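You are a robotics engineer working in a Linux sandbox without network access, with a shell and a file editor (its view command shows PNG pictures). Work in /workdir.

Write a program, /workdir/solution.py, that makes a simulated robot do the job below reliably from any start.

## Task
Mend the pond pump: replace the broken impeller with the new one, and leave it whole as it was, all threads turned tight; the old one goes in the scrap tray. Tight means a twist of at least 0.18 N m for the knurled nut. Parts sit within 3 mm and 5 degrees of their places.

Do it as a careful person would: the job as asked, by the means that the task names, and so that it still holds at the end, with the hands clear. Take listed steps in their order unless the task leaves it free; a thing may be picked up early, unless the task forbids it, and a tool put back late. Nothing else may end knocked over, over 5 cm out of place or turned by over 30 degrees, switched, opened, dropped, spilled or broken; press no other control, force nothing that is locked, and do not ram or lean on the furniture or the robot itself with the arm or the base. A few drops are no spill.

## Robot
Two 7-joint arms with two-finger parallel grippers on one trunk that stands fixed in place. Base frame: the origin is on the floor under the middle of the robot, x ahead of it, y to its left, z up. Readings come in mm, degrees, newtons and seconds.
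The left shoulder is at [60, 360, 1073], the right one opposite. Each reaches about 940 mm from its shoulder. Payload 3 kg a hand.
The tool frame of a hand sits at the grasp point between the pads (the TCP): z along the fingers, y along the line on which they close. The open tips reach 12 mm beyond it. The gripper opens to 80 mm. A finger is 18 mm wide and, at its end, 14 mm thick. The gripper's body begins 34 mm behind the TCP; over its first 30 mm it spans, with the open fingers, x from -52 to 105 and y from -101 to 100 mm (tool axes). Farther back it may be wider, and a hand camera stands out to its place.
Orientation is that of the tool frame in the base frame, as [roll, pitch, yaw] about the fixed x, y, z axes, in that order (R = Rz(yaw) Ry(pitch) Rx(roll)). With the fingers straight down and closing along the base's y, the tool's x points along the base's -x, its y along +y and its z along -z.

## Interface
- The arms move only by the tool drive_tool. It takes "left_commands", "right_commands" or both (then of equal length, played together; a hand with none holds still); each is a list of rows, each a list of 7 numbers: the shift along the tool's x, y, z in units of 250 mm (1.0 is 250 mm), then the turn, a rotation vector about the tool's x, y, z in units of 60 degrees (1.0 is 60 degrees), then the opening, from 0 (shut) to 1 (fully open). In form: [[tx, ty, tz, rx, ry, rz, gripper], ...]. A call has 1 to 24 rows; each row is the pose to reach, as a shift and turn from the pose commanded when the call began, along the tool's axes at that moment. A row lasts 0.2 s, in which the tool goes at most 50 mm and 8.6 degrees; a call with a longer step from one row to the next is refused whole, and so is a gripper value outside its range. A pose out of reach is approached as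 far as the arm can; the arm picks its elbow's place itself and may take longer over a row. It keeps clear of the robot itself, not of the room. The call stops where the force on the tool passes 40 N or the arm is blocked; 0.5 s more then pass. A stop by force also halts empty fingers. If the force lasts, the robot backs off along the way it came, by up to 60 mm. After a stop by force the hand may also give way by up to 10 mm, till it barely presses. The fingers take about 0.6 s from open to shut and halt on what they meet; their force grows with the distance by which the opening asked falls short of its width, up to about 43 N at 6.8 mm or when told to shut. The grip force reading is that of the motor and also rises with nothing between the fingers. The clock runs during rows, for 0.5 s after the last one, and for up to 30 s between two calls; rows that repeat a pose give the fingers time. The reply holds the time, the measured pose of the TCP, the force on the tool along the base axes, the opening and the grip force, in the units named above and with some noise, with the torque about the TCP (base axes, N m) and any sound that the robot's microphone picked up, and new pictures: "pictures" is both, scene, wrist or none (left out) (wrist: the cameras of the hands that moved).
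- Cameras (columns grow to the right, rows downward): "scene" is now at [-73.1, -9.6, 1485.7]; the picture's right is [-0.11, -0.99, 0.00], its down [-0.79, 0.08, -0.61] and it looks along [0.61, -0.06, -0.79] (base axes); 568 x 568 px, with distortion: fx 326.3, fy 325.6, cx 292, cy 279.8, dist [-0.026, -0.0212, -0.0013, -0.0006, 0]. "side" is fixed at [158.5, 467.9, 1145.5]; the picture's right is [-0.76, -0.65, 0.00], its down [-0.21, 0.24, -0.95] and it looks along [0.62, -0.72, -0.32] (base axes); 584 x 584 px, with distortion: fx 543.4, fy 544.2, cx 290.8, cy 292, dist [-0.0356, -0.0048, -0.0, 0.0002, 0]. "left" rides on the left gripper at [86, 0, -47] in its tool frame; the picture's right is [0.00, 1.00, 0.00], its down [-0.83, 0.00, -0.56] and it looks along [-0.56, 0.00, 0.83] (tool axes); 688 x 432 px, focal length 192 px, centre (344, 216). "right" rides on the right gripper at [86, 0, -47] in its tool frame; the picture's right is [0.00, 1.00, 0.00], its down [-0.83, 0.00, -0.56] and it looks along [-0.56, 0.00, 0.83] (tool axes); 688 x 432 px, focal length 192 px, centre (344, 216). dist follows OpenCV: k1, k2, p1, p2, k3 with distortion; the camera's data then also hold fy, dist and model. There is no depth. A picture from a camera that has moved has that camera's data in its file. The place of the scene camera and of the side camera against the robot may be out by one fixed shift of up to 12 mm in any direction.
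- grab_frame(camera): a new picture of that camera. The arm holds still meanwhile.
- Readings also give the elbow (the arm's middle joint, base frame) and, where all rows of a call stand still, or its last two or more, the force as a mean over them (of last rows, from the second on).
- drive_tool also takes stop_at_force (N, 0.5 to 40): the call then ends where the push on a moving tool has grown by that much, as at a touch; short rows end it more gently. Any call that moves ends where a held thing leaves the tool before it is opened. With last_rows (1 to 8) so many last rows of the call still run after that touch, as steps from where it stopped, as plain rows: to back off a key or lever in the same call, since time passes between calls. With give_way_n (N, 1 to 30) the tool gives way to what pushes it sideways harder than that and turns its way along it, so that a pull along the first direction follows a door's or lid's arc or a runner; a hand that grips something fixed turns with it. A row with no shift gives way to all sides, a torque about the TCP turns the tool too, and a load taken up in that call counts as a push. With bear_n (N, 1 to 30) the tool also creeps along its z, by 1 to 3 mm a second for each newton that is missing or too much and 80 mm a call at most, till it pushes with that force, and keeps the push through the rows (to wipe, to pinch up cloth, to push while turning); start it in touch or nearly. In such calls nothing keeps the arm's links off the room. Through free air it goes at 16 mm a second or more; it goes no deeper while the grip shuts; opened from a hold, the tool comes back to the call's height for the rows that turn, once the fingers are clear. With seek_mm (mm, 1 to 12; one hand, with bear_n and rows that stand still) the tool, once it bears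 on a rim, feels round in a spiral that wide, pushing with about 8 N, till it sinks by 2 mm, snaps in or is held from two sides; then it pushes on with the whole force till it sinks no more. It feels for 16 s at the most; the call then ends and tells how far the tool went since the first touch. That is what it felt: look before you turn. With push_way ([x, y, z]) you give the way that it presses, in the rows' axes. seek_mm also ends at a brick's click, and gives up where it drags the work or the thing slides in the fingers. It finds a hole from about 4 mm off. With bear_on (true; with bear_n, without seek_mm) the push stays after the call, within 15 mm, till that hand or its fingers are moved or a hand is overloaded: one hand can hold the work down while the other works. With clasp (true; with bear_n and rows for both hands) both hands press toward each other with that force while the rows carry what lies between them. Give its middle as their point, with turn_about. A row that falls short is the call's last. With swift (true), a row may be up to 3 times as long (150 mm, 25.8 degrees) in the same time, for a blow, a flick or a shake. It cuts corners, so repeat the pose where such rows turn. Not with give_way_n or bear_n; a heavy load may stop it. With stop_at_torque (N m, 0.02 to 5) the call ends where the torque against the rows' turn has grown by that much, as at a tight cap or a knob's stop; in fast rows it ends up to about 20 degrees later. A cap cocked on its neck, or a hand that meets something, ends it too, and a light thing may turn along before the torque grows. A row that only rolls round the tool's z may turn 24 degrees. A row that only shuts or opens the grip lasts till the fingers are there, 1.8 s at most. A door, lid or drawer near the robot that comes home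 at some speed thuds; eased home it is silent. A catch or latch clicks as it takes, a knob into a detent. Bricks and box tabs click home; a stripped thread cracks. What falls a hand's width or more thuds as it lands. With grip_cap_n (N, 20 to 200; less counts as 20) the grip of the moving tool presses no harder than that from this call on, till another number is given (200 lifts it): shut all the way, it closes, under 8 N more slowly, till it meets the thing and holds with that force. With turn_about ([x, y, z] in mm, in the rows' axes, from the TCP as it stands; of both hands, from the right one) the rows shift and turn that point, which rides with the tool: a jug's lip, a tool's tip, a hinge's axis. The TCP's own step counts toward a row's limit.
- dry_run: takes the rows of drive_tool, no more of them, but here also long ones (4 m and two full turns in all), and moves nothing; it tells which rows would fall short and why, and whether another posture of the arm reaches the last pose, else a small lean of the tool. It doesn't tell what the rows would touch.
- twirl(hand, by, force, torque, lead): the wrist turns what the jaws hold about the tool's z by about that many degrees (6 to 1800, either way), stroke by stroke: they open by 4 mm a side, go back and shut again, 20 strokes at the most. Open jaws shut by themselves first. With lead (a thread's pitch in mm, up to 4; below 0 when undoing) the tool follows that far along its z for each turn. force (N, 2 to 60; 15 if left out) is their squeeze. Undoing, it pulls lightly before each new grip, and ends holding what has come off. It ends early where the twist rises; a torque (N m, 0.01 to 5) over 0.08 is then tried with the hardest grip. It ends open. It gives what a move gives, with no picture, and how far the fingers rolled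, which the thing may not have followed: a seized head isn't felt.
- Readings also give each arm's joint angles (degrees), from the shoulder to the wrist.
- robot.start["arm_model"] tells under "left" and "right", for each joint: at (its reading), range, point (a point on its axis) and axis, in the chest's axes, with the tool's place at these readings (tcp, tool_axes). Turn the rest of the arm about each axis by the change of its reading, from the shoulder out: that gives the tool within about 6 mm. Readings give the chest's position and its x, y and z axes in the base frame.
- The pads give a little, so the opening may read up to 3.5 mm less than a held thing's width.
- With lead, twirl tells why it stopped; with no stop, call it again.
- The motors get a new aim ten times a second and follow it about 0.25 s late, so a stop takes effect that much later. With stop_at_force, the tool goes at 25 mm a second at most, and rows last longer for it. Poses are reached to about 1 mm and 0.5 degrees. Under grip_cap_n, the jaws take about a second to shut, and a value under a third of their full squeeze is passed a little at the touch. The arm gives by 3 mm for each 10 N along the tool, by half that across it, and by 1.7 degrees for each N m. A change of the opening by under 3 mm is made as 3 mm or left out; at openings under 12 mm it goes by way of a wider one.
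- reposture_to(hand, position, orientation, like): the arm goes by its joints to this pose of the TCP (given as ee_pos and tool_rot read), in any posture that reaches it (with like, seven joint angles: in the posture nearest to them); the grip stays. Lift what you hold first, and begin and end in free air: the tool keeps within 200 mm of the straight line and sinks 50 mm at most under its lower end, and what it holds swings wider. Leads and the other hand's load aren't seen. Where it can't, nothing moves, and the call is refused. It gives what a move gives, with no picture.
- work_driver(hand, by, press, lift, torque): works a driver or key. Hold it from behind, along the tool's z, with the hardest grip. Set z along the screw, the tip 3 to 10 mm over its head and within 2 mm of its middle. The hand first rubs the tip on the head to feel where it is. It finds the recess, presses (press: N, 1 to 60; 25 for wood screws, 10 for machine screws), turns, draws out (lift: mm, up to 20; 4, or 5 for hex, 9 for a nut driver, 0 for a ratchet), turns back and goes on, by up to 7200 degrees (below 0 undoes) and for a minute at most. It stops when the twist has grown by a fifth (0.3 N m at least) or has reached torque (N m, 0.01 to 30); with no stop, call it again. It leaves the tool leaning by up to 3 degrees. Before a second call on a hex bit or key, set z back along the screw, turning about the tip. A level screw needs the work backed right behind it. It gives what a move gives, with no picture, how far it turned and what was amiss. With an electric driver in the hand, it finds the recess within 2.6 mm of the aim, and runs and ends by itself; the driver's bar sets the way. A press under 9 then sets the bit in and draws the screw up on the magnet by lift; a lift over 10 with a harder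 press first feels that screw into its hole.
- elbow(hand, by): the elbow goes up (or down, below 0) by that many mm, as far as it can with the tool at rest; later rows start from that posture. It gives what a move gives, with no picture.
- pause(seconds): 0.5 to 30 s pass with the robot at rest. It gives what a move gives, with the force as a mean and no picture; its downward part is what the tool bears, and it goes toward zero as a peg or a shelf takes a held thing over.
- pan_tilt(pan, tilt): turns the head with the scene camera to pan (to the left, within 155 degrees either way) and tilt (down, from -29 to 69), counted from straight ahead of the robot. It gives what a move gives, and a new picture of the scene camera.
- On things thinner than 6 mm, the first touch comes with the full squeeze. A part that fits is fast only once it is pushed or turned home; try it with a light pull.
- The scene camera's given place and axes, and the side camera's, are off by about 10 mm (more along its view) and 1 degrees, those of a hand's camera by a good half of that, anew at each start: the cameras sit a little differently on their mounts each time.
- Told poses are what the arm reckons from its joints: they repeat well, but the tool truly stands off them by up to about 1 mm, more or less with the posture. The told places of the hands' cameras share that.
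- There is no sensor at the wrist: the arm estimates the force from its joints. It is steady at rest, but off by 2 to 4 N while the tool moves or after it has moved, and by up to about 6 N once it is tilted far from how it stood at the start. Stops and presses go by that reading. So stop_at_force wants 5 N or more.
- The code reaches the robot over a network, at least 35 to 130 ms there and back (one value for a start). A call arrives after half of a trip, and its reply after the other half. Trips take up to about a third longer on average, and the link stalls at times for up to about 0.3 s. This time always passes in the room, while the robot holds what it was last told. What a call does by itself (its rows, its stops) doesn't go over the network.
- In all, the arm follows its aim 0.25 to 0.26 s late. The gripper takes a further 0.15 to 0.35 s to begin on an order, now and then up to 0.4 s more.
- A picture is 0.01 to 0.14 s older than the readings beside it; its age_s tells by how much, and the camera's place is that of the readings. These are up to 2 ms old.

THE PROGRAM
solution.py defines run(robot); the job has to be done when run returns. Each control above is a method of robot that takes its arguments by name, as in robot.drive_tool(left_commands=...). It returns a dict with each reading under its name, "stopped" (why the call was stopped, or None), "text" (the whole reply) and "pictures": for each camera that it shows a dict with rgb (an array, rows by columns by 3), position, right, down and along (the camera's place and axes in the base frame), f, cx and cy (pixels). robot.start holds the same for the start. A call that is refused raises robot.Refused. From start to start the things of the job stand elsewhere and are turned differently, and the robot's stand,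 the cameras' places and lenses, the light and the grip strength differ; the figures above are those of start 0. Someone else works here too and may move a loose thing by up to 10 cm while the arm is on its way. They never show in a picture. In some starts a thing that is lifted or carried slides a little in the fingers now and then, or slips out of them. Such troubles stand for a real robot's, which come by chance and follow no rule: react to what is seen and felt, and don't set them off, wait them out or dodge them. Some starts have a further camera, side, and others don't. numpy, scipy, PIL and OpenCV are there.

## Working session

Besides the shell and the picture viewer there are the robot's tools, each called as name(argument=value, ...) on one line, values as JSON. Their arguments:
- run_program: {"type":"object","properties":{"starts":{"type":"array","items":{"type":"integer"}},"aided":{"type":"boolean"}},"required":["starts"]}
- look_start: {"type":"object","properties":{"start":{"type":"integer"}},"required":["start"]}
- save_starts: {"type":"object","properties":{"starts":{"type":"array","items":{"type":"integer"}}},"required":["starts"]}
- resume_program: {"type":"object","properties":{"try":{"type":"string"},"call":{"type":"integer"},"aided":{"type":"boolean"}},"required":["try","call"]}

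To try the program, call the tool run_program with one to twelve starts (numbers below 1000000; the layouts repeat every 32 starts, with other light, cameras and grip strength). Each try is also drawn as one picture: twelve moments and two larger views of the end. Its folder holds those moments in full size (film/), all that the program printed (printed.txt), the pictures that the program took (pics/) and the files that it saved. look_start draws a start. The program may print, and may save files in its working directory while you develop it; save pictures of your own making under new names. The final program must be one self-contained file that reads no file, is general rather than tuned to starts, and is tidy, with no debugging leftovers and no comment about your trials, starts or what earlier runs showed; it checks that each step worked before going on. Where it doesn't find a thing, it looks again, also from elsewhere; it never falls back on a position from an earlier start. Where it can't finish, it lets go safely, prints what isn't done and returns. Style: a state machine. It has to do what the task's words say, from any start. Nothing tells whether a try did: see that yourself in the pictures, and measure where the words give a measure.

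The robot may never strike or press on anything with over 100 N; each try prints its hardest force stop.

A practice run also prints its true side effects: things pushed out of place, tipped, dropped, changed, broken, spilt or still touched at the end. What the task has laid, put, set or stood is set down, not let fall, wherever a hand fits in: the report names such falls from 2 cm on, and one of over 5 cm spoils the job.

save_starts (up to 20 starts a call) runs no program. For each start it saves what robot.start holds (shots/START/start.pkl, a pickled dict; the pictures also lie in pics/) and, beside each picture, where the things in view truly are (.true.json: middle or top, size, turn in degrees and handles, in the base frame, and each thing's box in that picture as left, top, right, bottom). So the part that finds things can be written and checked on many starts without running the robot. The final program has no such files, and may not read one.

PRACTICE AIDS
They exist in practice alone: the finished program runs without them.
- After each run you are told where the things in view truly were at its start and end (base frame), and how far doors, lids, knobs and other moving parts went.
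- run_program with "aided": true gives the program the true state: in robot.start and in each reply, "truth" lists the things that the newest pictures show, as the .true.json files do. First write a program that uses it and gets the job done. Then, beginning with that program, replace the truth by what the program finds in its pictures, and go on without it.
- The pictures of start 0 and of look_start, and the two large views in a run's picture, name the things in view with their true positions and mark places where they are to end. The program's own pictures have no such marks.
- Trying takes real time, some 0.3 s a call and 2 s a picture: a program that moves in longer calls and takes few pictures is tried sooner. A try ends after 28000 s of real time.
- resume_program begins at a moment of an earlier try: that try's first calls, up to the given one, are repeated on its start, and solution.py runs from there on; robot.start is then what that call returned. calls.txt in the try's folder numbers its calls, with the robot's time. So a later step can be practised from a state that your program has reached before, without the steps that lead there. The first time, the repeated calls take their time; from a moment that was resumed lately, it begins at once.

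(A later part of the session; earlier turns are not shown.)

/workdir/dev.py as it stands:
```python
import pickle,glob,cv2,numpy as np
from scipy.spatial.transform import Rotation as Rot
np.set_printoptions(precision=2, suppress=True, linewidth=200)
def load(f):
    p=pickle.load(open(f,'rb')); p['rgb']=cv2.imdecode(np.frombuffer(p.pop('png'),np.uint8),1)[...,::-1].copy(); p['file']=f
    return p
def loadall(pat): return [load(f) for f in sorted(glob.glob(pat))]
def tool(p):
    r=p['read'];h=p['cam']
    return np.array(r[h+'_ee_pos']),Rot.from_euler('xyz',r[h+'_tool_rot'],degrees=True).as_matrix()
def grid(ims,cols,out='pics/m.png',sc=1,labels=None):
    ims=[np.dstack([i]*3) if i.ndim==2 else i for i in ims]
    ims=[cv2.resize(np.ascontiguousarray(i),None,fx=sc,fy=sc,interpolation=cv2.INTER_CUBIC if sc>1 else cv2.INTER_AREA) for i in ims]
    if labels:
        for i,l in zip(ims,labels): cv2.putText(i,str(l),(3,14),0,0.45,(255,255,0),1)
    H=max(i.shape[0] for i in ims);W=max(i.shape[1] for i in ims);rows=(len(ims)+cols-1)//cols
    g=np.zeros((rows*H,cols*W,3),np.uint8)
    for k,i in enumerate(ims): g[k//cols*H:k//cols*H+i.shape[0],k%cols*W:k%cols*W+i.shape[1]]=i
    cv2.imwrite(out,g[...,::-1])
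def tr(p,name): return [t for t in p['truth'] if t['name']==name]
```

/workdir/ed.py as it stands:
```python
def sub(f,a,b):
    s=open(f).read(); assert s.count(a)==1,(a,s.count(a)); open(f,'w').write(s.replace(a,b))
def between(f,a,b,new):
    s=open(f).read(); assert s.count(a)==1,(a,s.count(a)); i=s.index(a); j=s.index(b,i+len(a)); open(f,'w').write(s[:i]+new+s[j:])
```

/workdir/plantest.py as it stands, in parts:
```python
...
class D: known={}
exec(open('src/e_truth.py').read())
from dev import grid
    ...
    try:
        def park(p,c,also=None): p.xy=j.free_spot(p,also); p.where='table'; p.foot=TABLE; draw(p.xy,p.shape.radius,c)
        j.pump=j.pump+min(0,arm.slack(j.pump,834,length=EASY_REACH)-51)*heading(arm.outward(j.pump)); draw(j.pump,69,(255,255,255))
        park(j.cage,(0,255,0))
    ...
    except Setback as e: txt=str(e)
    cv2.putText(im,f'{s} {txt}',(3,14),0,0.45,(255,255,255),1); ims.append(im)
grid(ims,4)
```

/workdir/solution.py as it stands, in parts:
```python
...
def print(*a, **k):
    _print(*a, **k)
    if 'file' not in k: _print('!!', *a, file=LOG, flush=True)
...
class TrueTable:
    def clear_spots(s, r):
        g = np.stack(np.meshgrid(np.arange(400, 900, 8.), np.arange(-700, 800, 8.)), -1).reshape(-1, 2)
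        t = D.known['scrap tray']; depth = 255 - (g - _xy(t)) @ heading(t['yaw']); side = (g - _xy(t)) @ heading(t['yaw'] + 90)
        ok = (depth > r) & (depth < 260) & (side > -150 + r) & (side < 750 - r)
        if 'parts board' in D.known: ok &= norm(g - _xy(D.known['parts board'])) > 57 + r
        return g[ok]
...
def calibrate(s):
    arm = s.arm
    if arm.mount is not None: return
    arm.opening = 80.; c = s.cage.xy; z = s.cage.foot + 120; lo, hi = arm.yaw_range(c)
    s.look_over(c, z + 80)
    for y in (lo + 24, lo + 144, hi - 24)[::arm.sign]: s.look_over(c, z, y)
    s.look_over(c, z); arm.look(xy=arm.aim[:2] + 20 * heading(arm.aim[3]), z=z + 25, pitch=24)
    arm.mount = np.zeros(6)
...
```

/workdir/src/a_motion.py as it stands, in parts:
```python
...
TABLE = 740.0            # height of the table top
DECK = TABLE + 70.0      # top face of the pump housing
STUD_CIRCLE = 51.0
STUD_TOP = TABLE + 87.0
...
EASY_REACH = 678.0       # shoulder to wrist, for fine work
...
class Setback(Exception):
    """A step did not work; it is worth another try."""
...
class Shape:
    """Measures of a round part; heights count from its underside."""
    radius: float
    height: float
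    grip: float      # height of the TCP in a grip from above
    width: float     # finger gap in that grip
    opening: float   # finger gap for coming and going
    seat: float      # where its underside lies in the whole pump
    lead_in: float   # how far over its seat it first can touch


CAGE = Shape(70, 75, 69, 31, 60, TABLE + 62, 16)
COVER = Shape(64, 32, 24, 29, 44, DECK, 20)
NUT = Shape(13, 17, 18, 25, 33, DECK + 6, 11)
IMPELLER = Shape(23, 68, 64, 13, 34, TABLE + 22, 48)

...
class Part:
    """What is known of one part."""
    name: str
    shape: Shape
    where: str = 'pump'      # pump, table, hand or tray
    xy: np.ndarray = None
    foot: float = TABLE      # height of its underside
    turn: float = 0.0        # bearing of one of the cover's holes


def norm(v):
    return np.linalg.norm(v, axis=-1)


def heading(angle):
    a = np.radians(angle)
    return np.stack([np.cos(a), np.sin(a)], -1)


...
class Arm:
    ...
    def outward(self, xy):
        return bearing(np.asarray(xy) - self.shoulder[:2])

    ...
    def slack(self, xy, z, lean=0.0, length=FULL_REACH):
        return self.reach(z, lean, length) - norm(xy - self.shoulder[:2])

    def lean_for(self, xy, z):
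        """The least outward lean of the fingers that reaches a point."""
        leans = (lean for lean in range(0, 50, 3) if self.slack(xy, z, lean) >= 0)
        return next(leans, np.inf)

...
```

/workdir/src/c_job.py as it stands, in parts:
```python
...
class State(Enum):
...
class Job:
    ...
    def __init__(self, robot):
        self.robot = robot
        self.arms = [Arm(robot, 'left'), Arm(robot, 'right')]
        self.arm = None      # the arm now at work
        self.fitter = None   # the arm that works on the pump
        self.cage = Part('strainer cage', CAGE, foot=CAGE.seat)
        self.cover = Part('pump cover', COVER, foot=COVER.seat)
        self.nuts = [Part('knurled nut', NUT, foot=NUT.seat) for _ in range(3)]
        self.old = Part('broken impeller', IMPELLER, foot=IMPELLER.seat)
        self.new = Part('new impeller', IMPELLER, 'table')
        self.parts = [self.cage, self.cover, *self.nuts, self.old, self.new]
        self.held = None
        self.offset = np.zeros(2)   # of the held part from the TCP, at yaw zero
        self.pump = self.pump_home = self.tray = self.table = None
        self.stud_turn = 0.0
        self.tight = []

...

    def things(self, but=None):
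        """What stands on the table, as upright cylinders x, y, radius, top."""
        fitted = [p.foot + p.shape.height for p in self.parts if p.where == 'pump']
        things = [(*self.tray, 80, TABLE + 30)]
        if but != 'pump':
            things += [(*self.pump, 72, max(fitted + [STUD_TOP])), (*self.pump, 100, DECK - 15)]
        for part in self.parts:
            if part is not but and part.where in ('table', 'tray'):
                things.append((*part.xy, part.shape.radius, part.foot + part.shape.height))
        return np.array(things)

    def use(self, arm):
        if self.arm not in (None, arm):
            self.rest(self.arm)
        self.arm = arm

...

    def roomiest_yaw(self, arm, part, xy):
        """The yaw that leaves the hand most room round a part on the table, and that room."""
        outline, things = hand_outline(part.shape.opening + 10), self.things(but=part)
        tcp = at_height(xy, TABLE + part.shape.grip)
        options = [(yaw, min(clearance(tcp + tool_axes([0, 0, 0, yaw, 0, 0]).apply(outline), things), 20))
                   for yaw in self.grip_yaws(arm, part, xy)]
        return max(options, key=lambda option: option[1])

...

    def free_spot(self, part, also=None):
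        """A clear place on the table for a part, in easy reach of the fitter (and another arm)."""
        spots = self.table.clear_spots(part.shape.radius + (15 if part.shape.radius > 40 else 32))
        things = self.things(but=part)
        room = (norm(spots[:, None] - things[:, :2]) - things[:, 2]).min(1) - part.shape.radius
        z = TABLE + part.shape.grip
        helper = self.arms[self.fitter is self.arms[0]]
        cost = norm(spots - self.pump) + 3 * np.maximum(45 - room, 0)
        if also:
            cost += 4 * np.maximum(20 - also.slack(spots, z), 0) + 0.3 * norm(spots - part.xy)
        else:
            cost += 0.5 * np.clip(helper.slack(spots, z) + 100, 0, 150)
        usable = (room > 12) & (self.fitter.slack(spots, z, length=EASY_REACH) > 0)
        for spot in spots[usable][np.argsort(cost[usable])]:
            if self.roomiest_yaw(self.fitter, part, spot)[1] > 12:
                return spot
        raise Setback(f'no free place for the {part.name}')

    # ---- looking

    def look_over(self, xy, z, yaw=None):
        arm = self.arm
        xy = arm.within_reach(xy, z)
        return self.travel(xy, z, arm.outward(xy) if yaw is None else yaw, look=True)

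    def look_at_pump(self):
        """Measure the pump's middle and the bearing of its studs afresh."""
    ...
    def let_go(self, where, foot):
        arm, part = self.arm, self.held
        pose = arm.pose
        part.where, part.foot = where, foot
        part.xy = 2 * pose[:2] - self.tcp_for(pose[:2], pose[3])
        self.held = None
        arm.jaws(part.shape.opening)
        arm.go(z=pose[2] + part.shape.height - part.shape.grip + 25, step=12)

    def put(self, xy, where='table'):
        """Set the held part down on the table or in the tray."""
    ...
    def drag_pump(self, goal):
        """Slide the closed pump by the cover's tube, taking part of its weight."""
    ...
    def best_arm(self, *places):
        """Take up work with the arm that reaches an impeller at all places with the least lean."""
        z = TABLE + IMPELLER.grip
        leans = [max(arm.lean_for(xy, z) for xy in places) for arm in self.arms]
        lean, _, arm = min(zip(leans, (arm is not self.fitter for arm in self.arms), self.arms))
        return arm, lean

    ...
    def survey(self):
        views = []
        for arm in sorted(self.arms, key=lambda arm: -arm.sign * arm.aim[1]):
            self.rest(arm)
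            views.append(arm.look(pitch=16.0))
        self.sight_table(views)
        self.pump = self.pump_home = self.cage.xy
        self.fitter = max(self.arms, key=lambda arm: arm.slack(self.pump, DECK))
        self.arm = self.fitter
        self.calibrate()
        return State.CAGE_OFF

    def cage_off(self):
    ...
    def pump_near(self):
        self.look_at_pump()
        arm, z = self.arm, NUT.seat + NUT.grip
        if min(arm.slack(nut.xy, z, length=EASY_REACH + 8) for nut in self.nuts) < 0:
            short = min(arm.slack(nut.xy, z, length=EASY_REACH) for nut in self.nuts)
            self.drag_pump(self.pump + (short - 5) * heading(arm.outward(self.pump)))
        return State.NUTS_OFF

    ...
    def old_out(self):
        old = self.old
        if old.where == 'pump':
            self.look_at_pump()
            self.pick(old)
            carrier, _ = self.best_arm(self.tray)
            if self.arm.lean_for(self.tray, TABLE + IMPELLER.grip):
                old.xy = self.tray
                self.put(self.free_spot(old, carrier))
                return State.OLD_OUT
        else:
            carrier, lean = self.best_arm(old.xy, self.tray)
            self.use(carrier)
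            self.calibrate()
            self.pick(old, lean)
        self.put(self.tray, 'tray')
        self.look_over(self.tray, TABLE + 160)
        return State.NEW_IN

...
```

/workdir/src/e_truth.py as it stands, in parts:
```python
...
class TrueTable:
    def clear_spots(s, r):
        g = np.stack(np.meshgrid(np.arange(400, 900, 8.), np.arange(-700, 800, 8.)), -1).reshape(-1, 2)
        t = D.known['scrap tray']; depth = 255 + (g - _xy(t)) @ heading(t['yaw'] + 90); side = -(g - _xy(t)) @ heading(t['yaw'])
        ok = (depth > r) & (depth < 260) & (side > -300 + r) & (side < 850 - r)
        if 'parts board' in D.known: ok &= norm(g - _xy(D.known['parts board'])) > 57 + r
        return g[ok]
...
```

View /workdir/pics/m.png

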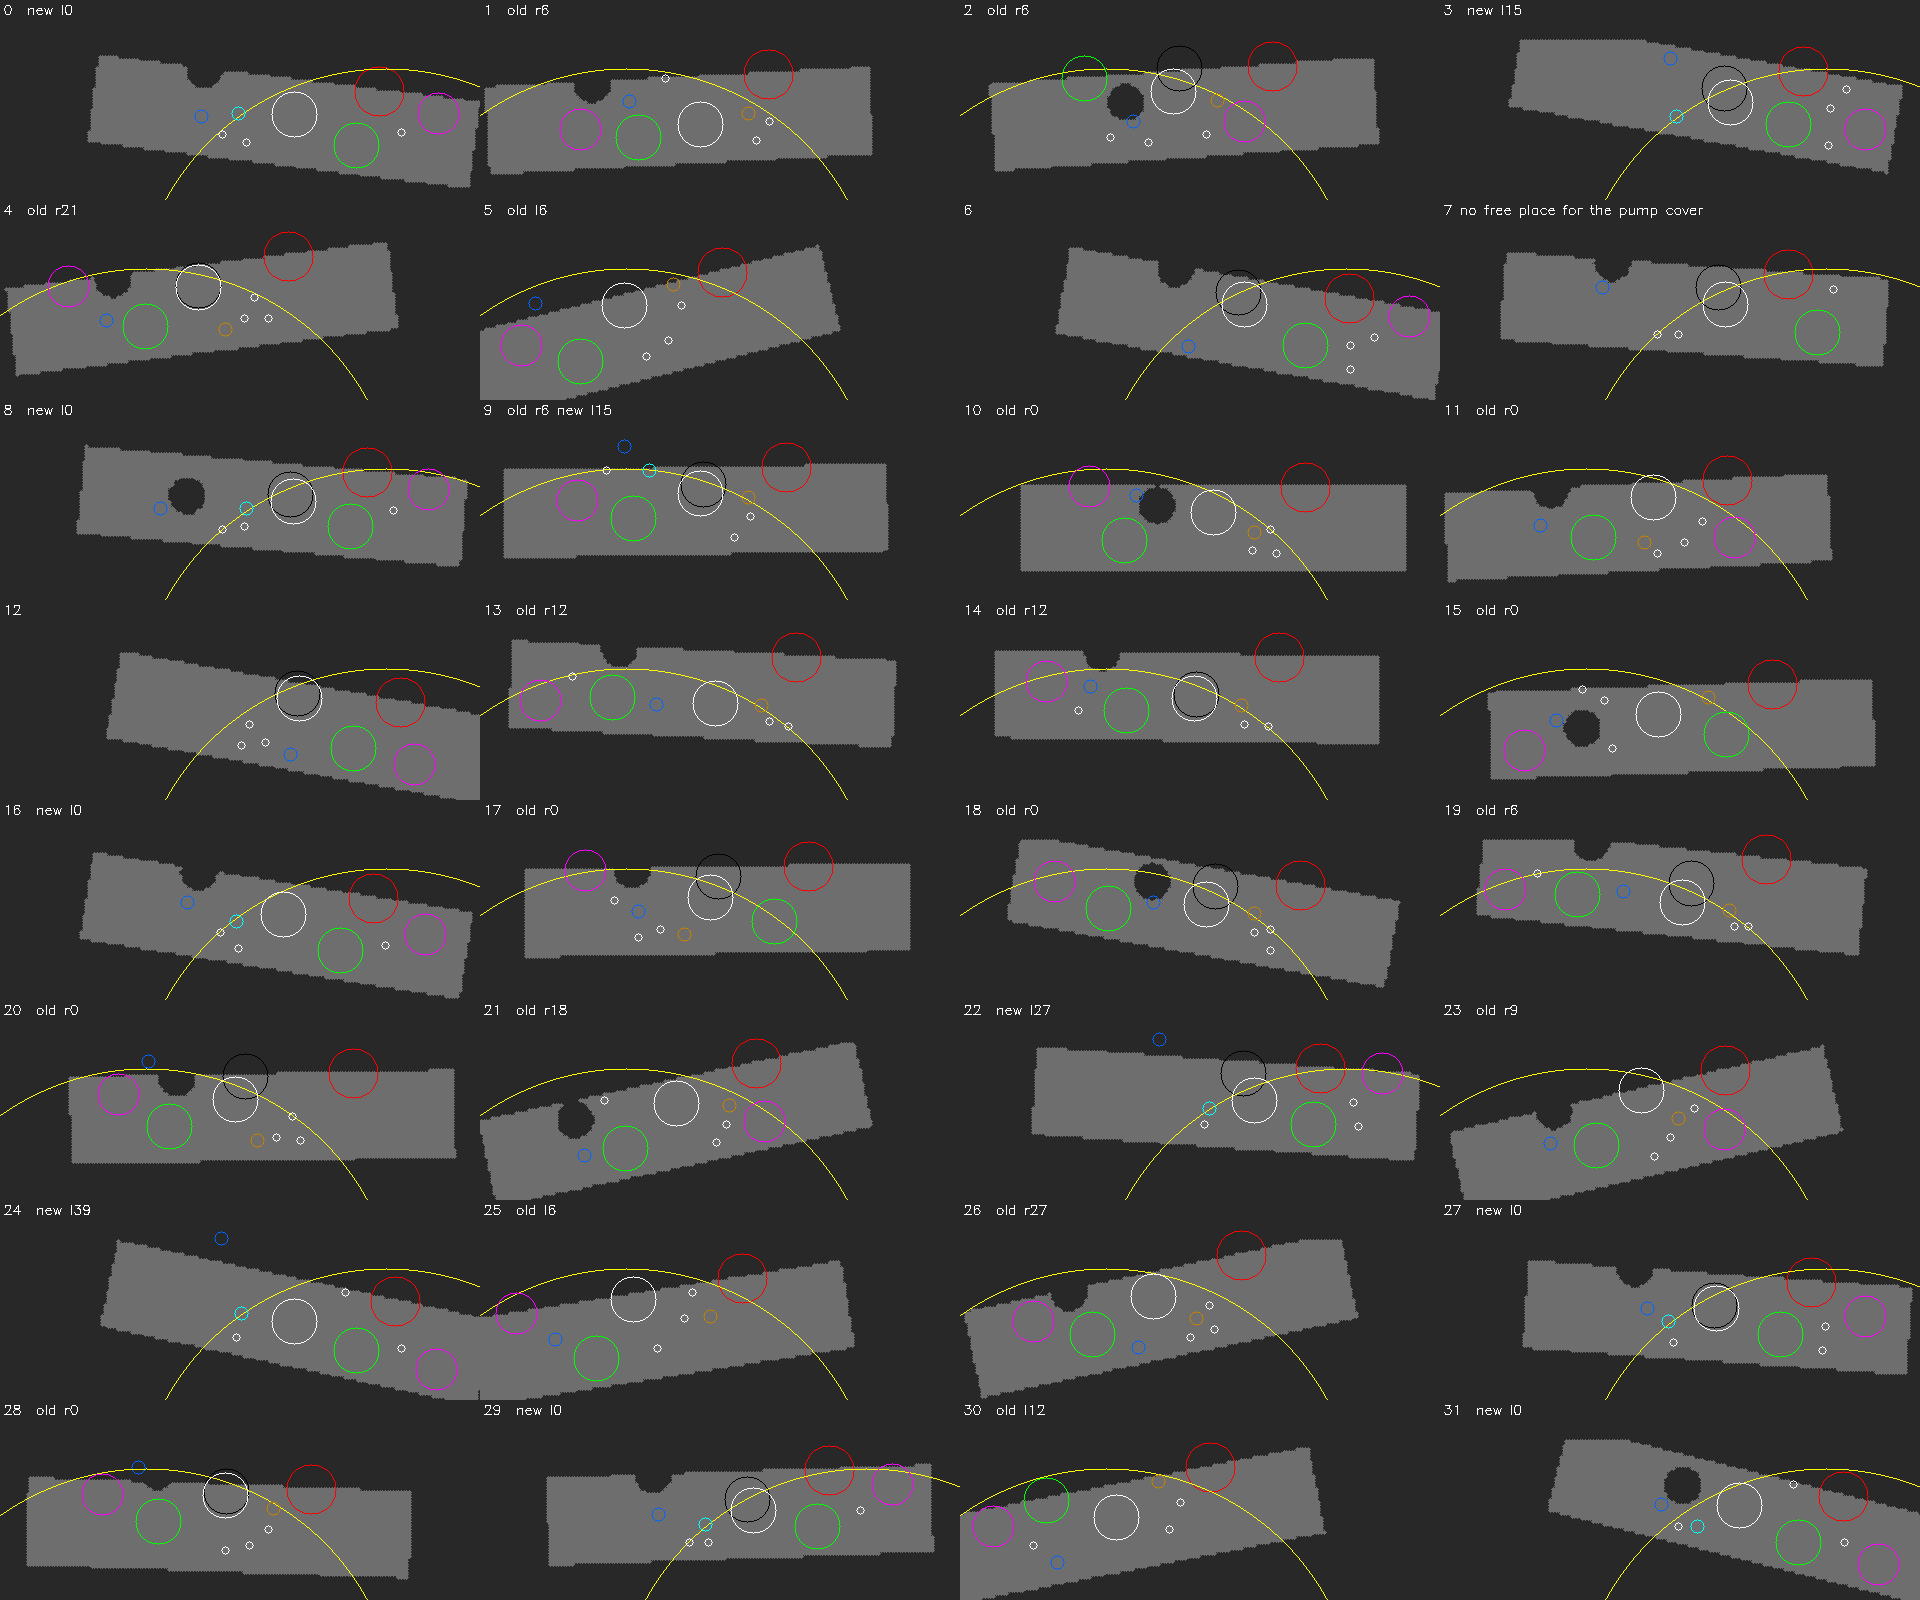

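```bash
cd /workdir && python3 - <<'E'
from ed import *
f='src/c_job.py'
sub('src/a_motion.py',"    turn: float = 0.0        # bearing of one of the cover's holes\n","    turn: float = 0.0        # bearing of one of the cover's holes\n    spot: np.ndarray = None  # the place on the table that is kept free for it\n")
sub('src/a_motion.py',"    height: float\n    grip","    height: float\n    shoulder: float  # height of its wide portion\n    grip")
sub('src/a_motion.py',"Shape(70, 75, 69","Shape(70, 75, 52, 69")
sub('src/a_motion.py',"Shape(64, 32, 24","Shape(64, 32, 6, 24")
sub('src/a_motion.py',"Shape(13, 17, 18","Shape(13, 17, 17, 18")
sub('src/a_motion.py',"Shape(23, 68, 64","Shape(23, 68, 48, 64")
between(f,"    def things(self","    def use(",'''    def things(self, but=None, planned=False):
        """What stands on the table (or is planned to), as upright cylinders x, y, radius, top."""
        fitted = [p.foot + p.shape.height for p in self.parts if p.where == 'pump']
        things = [(*self.tray, 80, TABLE + 30)]
        for xy in (self.pump, self.pump_home, self.bench) if planned else (self.pump,):
            things += [(*xy, 72, max(fitted + [STUD_TOP])), (*xy, 100, DECK - 15)]
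        for part in self.parts:
            places = [(part.xy, part.foot)] if part.where in ('table', 'tray') else []
            if planned and part.spot is not None:
                places.append((part.spot, TABLE))
            for xy, foot in [] if part is but else places:
                things += [(*xy, part.shape.radius, foot + part.shape.shoulder),
                           (*xy, part.shape.width / 2, foot + part.shape.height)]
        return np.array(things)

''')
sub(f,"def roomiest_yaw(self, arm, part, xy):","def roomiest_yaw(self, arm, part, xy, planned=False):")
sub(f,"self.things(but=part)\n        tcp","self.things(part, planned)\n        tcp")
between(f,"    def free_spot(","    # ---- looking",'''    def free_spot(self, part, also=None, toward=None):
        """Choose and keep a clear place for a part, in easy reach of the fitter.

        With `also`, that arm has to reach it too, on the part's way from or to `toward`.
        """
        shape, fitter = part.shape, self.fitter
        spots = self.table.clear_spots(shape.radius + (15 if shape.radius > 40 else 32))
        things = self.things(part, planned=True)
        room = (norm(spots[:, None] - things[:, :2]) - things[:, 2]).min(1) - shape.radius
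        z = TABLE + shape.grip
        cost = norm(spots - (self.bench if part.spot is None else part.spot)) + 3 * np.maximum(40 - room, 0)
        if also:
            cost += 4 * np.maximum(20 - also.slack(spots, z), 0)
        if toward is not None:
            cost += 0.3 * norm(spots - toward)
        usable = (room > 12) & (fitter.slack(spots, z, length=EASY_REACH) > 0)
        others = [(p, p.xy if p.spot is None else p.spot) for p in self.parts
                  if p is not part and (p.where == 'table' or p.spot is not None)]
        part.spot = None
        needs = [(p, xy, min(self.roomiest_yaw(fitter, p, xy, True)[1], 10)) for p, xy in others]
        for part.spot in spots[usable][np.argsort(cost[usable])]:
            if all(self.roomiest_yaw(fitter, p, xy, True)[1] >= need
                   for p, xy, need in [(part, part.spot, 10)] + needs if norm(xy - part.spot) < 220):
                return part.spot
        part.spot = None
        raise Setback(f'no free place for the {part.name}')

    def plan_places(self):
        """Choose where the pump is worked on and where its parts wait."""
        fitter, z = self.fitter, TABLE + IMPELLER.grip
        short = fitter.slack(self.pump, NUT.seat + NUT.grip, length=EASY_REACH) - STUD_CIRCLE
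        self.bench = self.pump + min(short, 0) * heading(fitter.outward(self.pump))
        for part in self.parts:
            part.spot = None
        self.free_spot(self.cover)
        for part, far_end in ((self.old, self.tray), (self.new, self.new.xy)):
            if fitter.lean_for(far_end, z):
                self.free_spot(part, self.best_arm(far_end)[0], far_end)
        for part in (self.cage, *self.nuts):
            self.free_spot(part)

''')
sub(f,"self.pump = self.pump_home = self.tray = self.table = None","self.pump = self.pump_home = self.bench = self.tray = self.table = None")
sub(f,"        self.calibrate()\n        return State.CAGE_OFF","        self.calibrate()\n        self.plan_places()\n        return State.CAGE_OFF")
sub(f,'''            short = min(arm.slack(nut.xy, z, length=EASY_REACH) for nut in self.nuts)
            self.drag_pump(self.pump + (short - 5) * heading(arm.outward(self.pump)))''','''            self.drag_pump(self.bench)''')
sub(f,'''                old.xy = self.tray
                self.put(self.free_spot(old, carrier))''','''                self.put(self.free_spot(old, carrier))''')
sub(f,"part.where, part.foot = where, foot\n","part.where, part.foot, part.spot = where, foot, None\n")
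sub('plantest.py',"        j.pump=j.pump+min(0,arm.slack(j.pump,834,length=EASY_REACH)-51)*heading(arm.outward(j.pump));","        j.pump_home=j.pump; j.plan_places(); j.pump=j.bench;")
sub('plantest.py',"p.where='table';","p.where='table'; p.spot=None;")
E
time python3 plantest.py; python3 -c "
import cv2;i=cv2.imread('/workdir/pics/m.png');cv2.imwrite('/workdir/pics/m.png',cv2.resize(i,None,fx=.75,fy=.75,interpolation=cv2.INTER_AREA))"; cat src/[a-e]_*.py > solution.py
```

```text
real	0m6.275s
user	0m6.122s
sys	0m0.240s
```

View /workdir/pics/m.png

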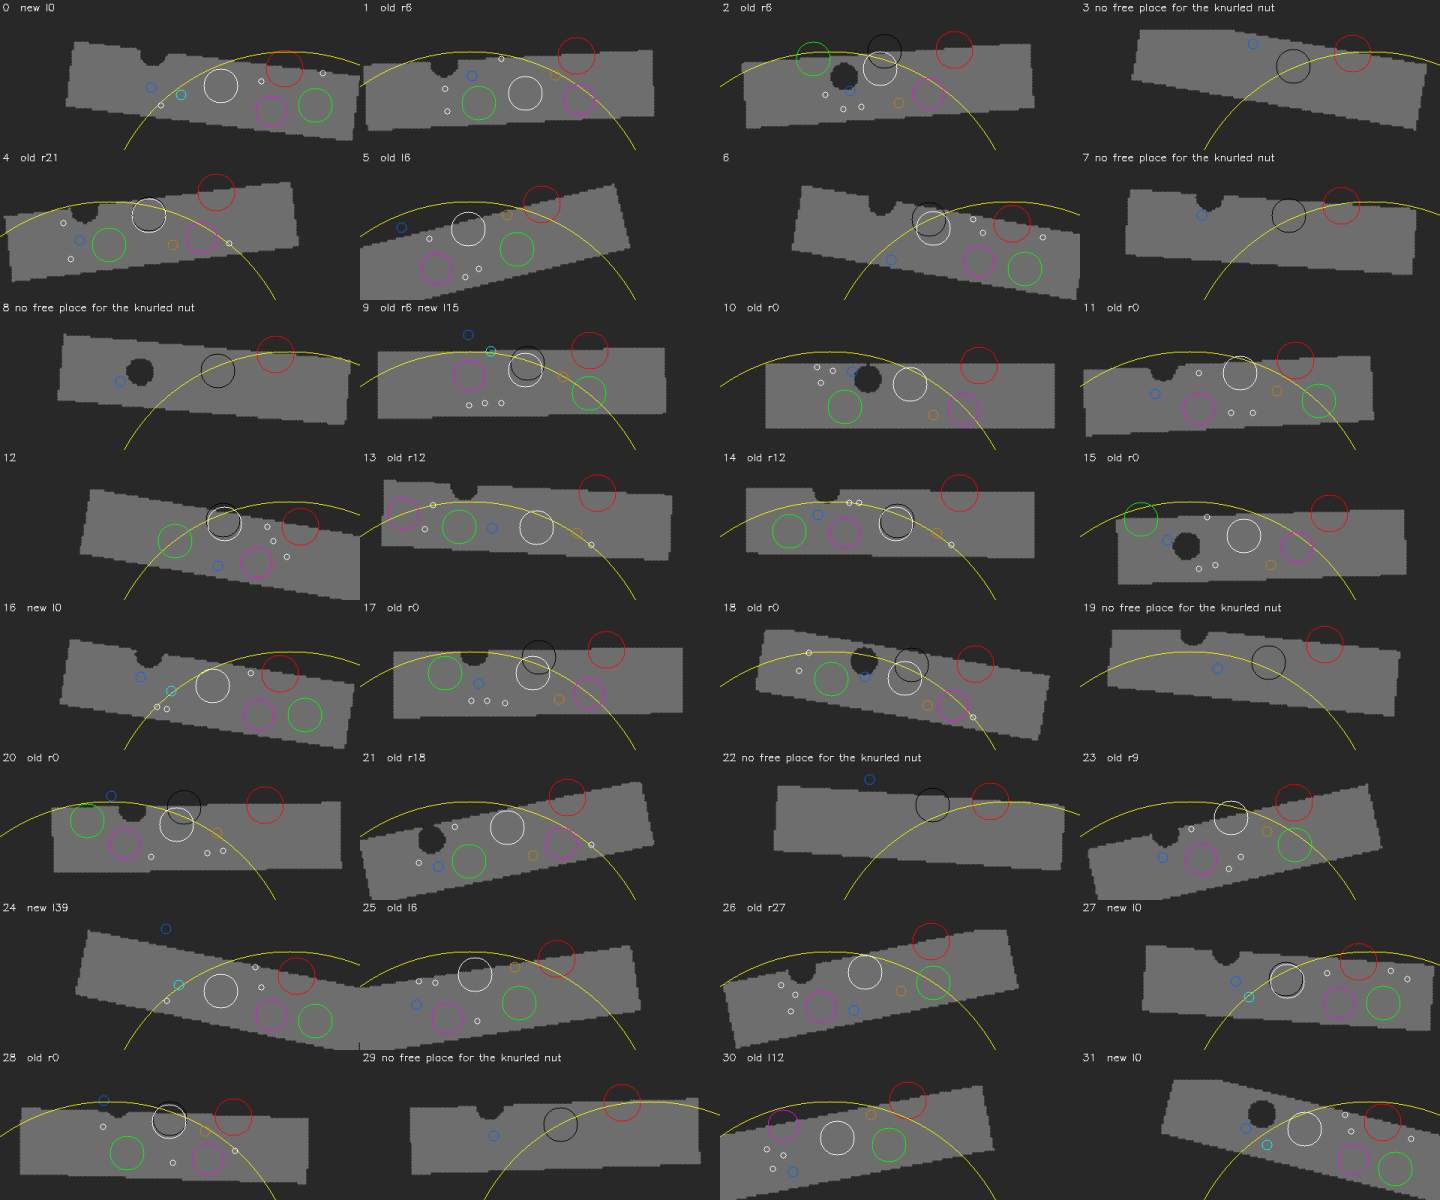

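```bash
cd /workdir && python3 - <<'E'
from ed import *
f='src/c_job.py'
sub(f,"""            if planned and part.spot is not None:
                places.append((part.spot, TABLE))""","""            if planned and part.spot is not None:
                in_passing = part.shape is IMPELLER    # it needs its place, but is never in the way
                places.append((part.spot, TABLE - IMPELLER.height * in_passing))""")
sub(f,"fitter.slack(spots, z, length=EASY_REACH) > 0","fitter.slack(spots, z) > 10")
sub('src/e_truth.py',"side > -300 + r","side > -370 + r")
sub('plantest.py',"ims.append(im)","ims.append(im); print(s,txt,[int(norm(p.xy-j.pump)) for p in j.parts[:5] if p.xy is not None])")
E
time python3 plantest.py; cat src/[a-e]_*.py > solution.py
```

```text
0  new l0 [384, 224, 163, 235, 162]
1  old r6 [188, 217, 167, 319, 320]
2  old r6 [269, 219, 171, 218, 243]
3  new l15 [373, 220, 440, 484, 495]
4  old r21 [197, 226, 343, 339, 355]
5  old l6 [209, 203, 162, 165, 192]
6  [400, 223, 163, 199, 439]
7  new l0 [362, 226, 231, 168, 378]
8  new l0 [374, 221, 242, 465, 481]
9  old r6 new l15 [270, 203, 163, 207, 264]
10  old r0 [275, 234, 312, 356, 378]
11  old r0 [335, 216, 162, 162, 163]
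12  [210, 202, 169, 204, 282]
13  old r12 [309, 485, 229, 166, 410]
14  old r12 [428, 206, 169, 228, 166]
15  old r0 [415, 218, 163, 164, 222]
16  new l0 [388, 219, 163, 162, 215]
17  old r0 [350, 239, 163, 214, 271]
18  old r0 [296, 222, 326, 379, 420]
19  old r6 [476, 316, 200, 215, 223]
20  old r0 [264, 220, 166, 272, 320]
21  old r18 [202, 217, 208, 358, 314]
22  new l27 [359, 222, 168, 225, 411]
23  old r9 [277, 204, 161, 167, 205]
24  new l39 [259, 215, 166, 211, 373]
25  old l6 [211, 210, 162, 187, 224]
26  old r27 [276, 222, 293, 332, 338]
27  new l0 [391, 223, 162, 164, 229]
28  old r0 [209, 213, 166, 264, 289]
29  new l0 [376, 214, 165, 228, 443]
30  old l12 [209, 222, 226, 283, 284]
31  new l0 [394, 227, 170, 185, 426]
real	0m6.379s
user	0m6.282s
sys	0m0.251s
```

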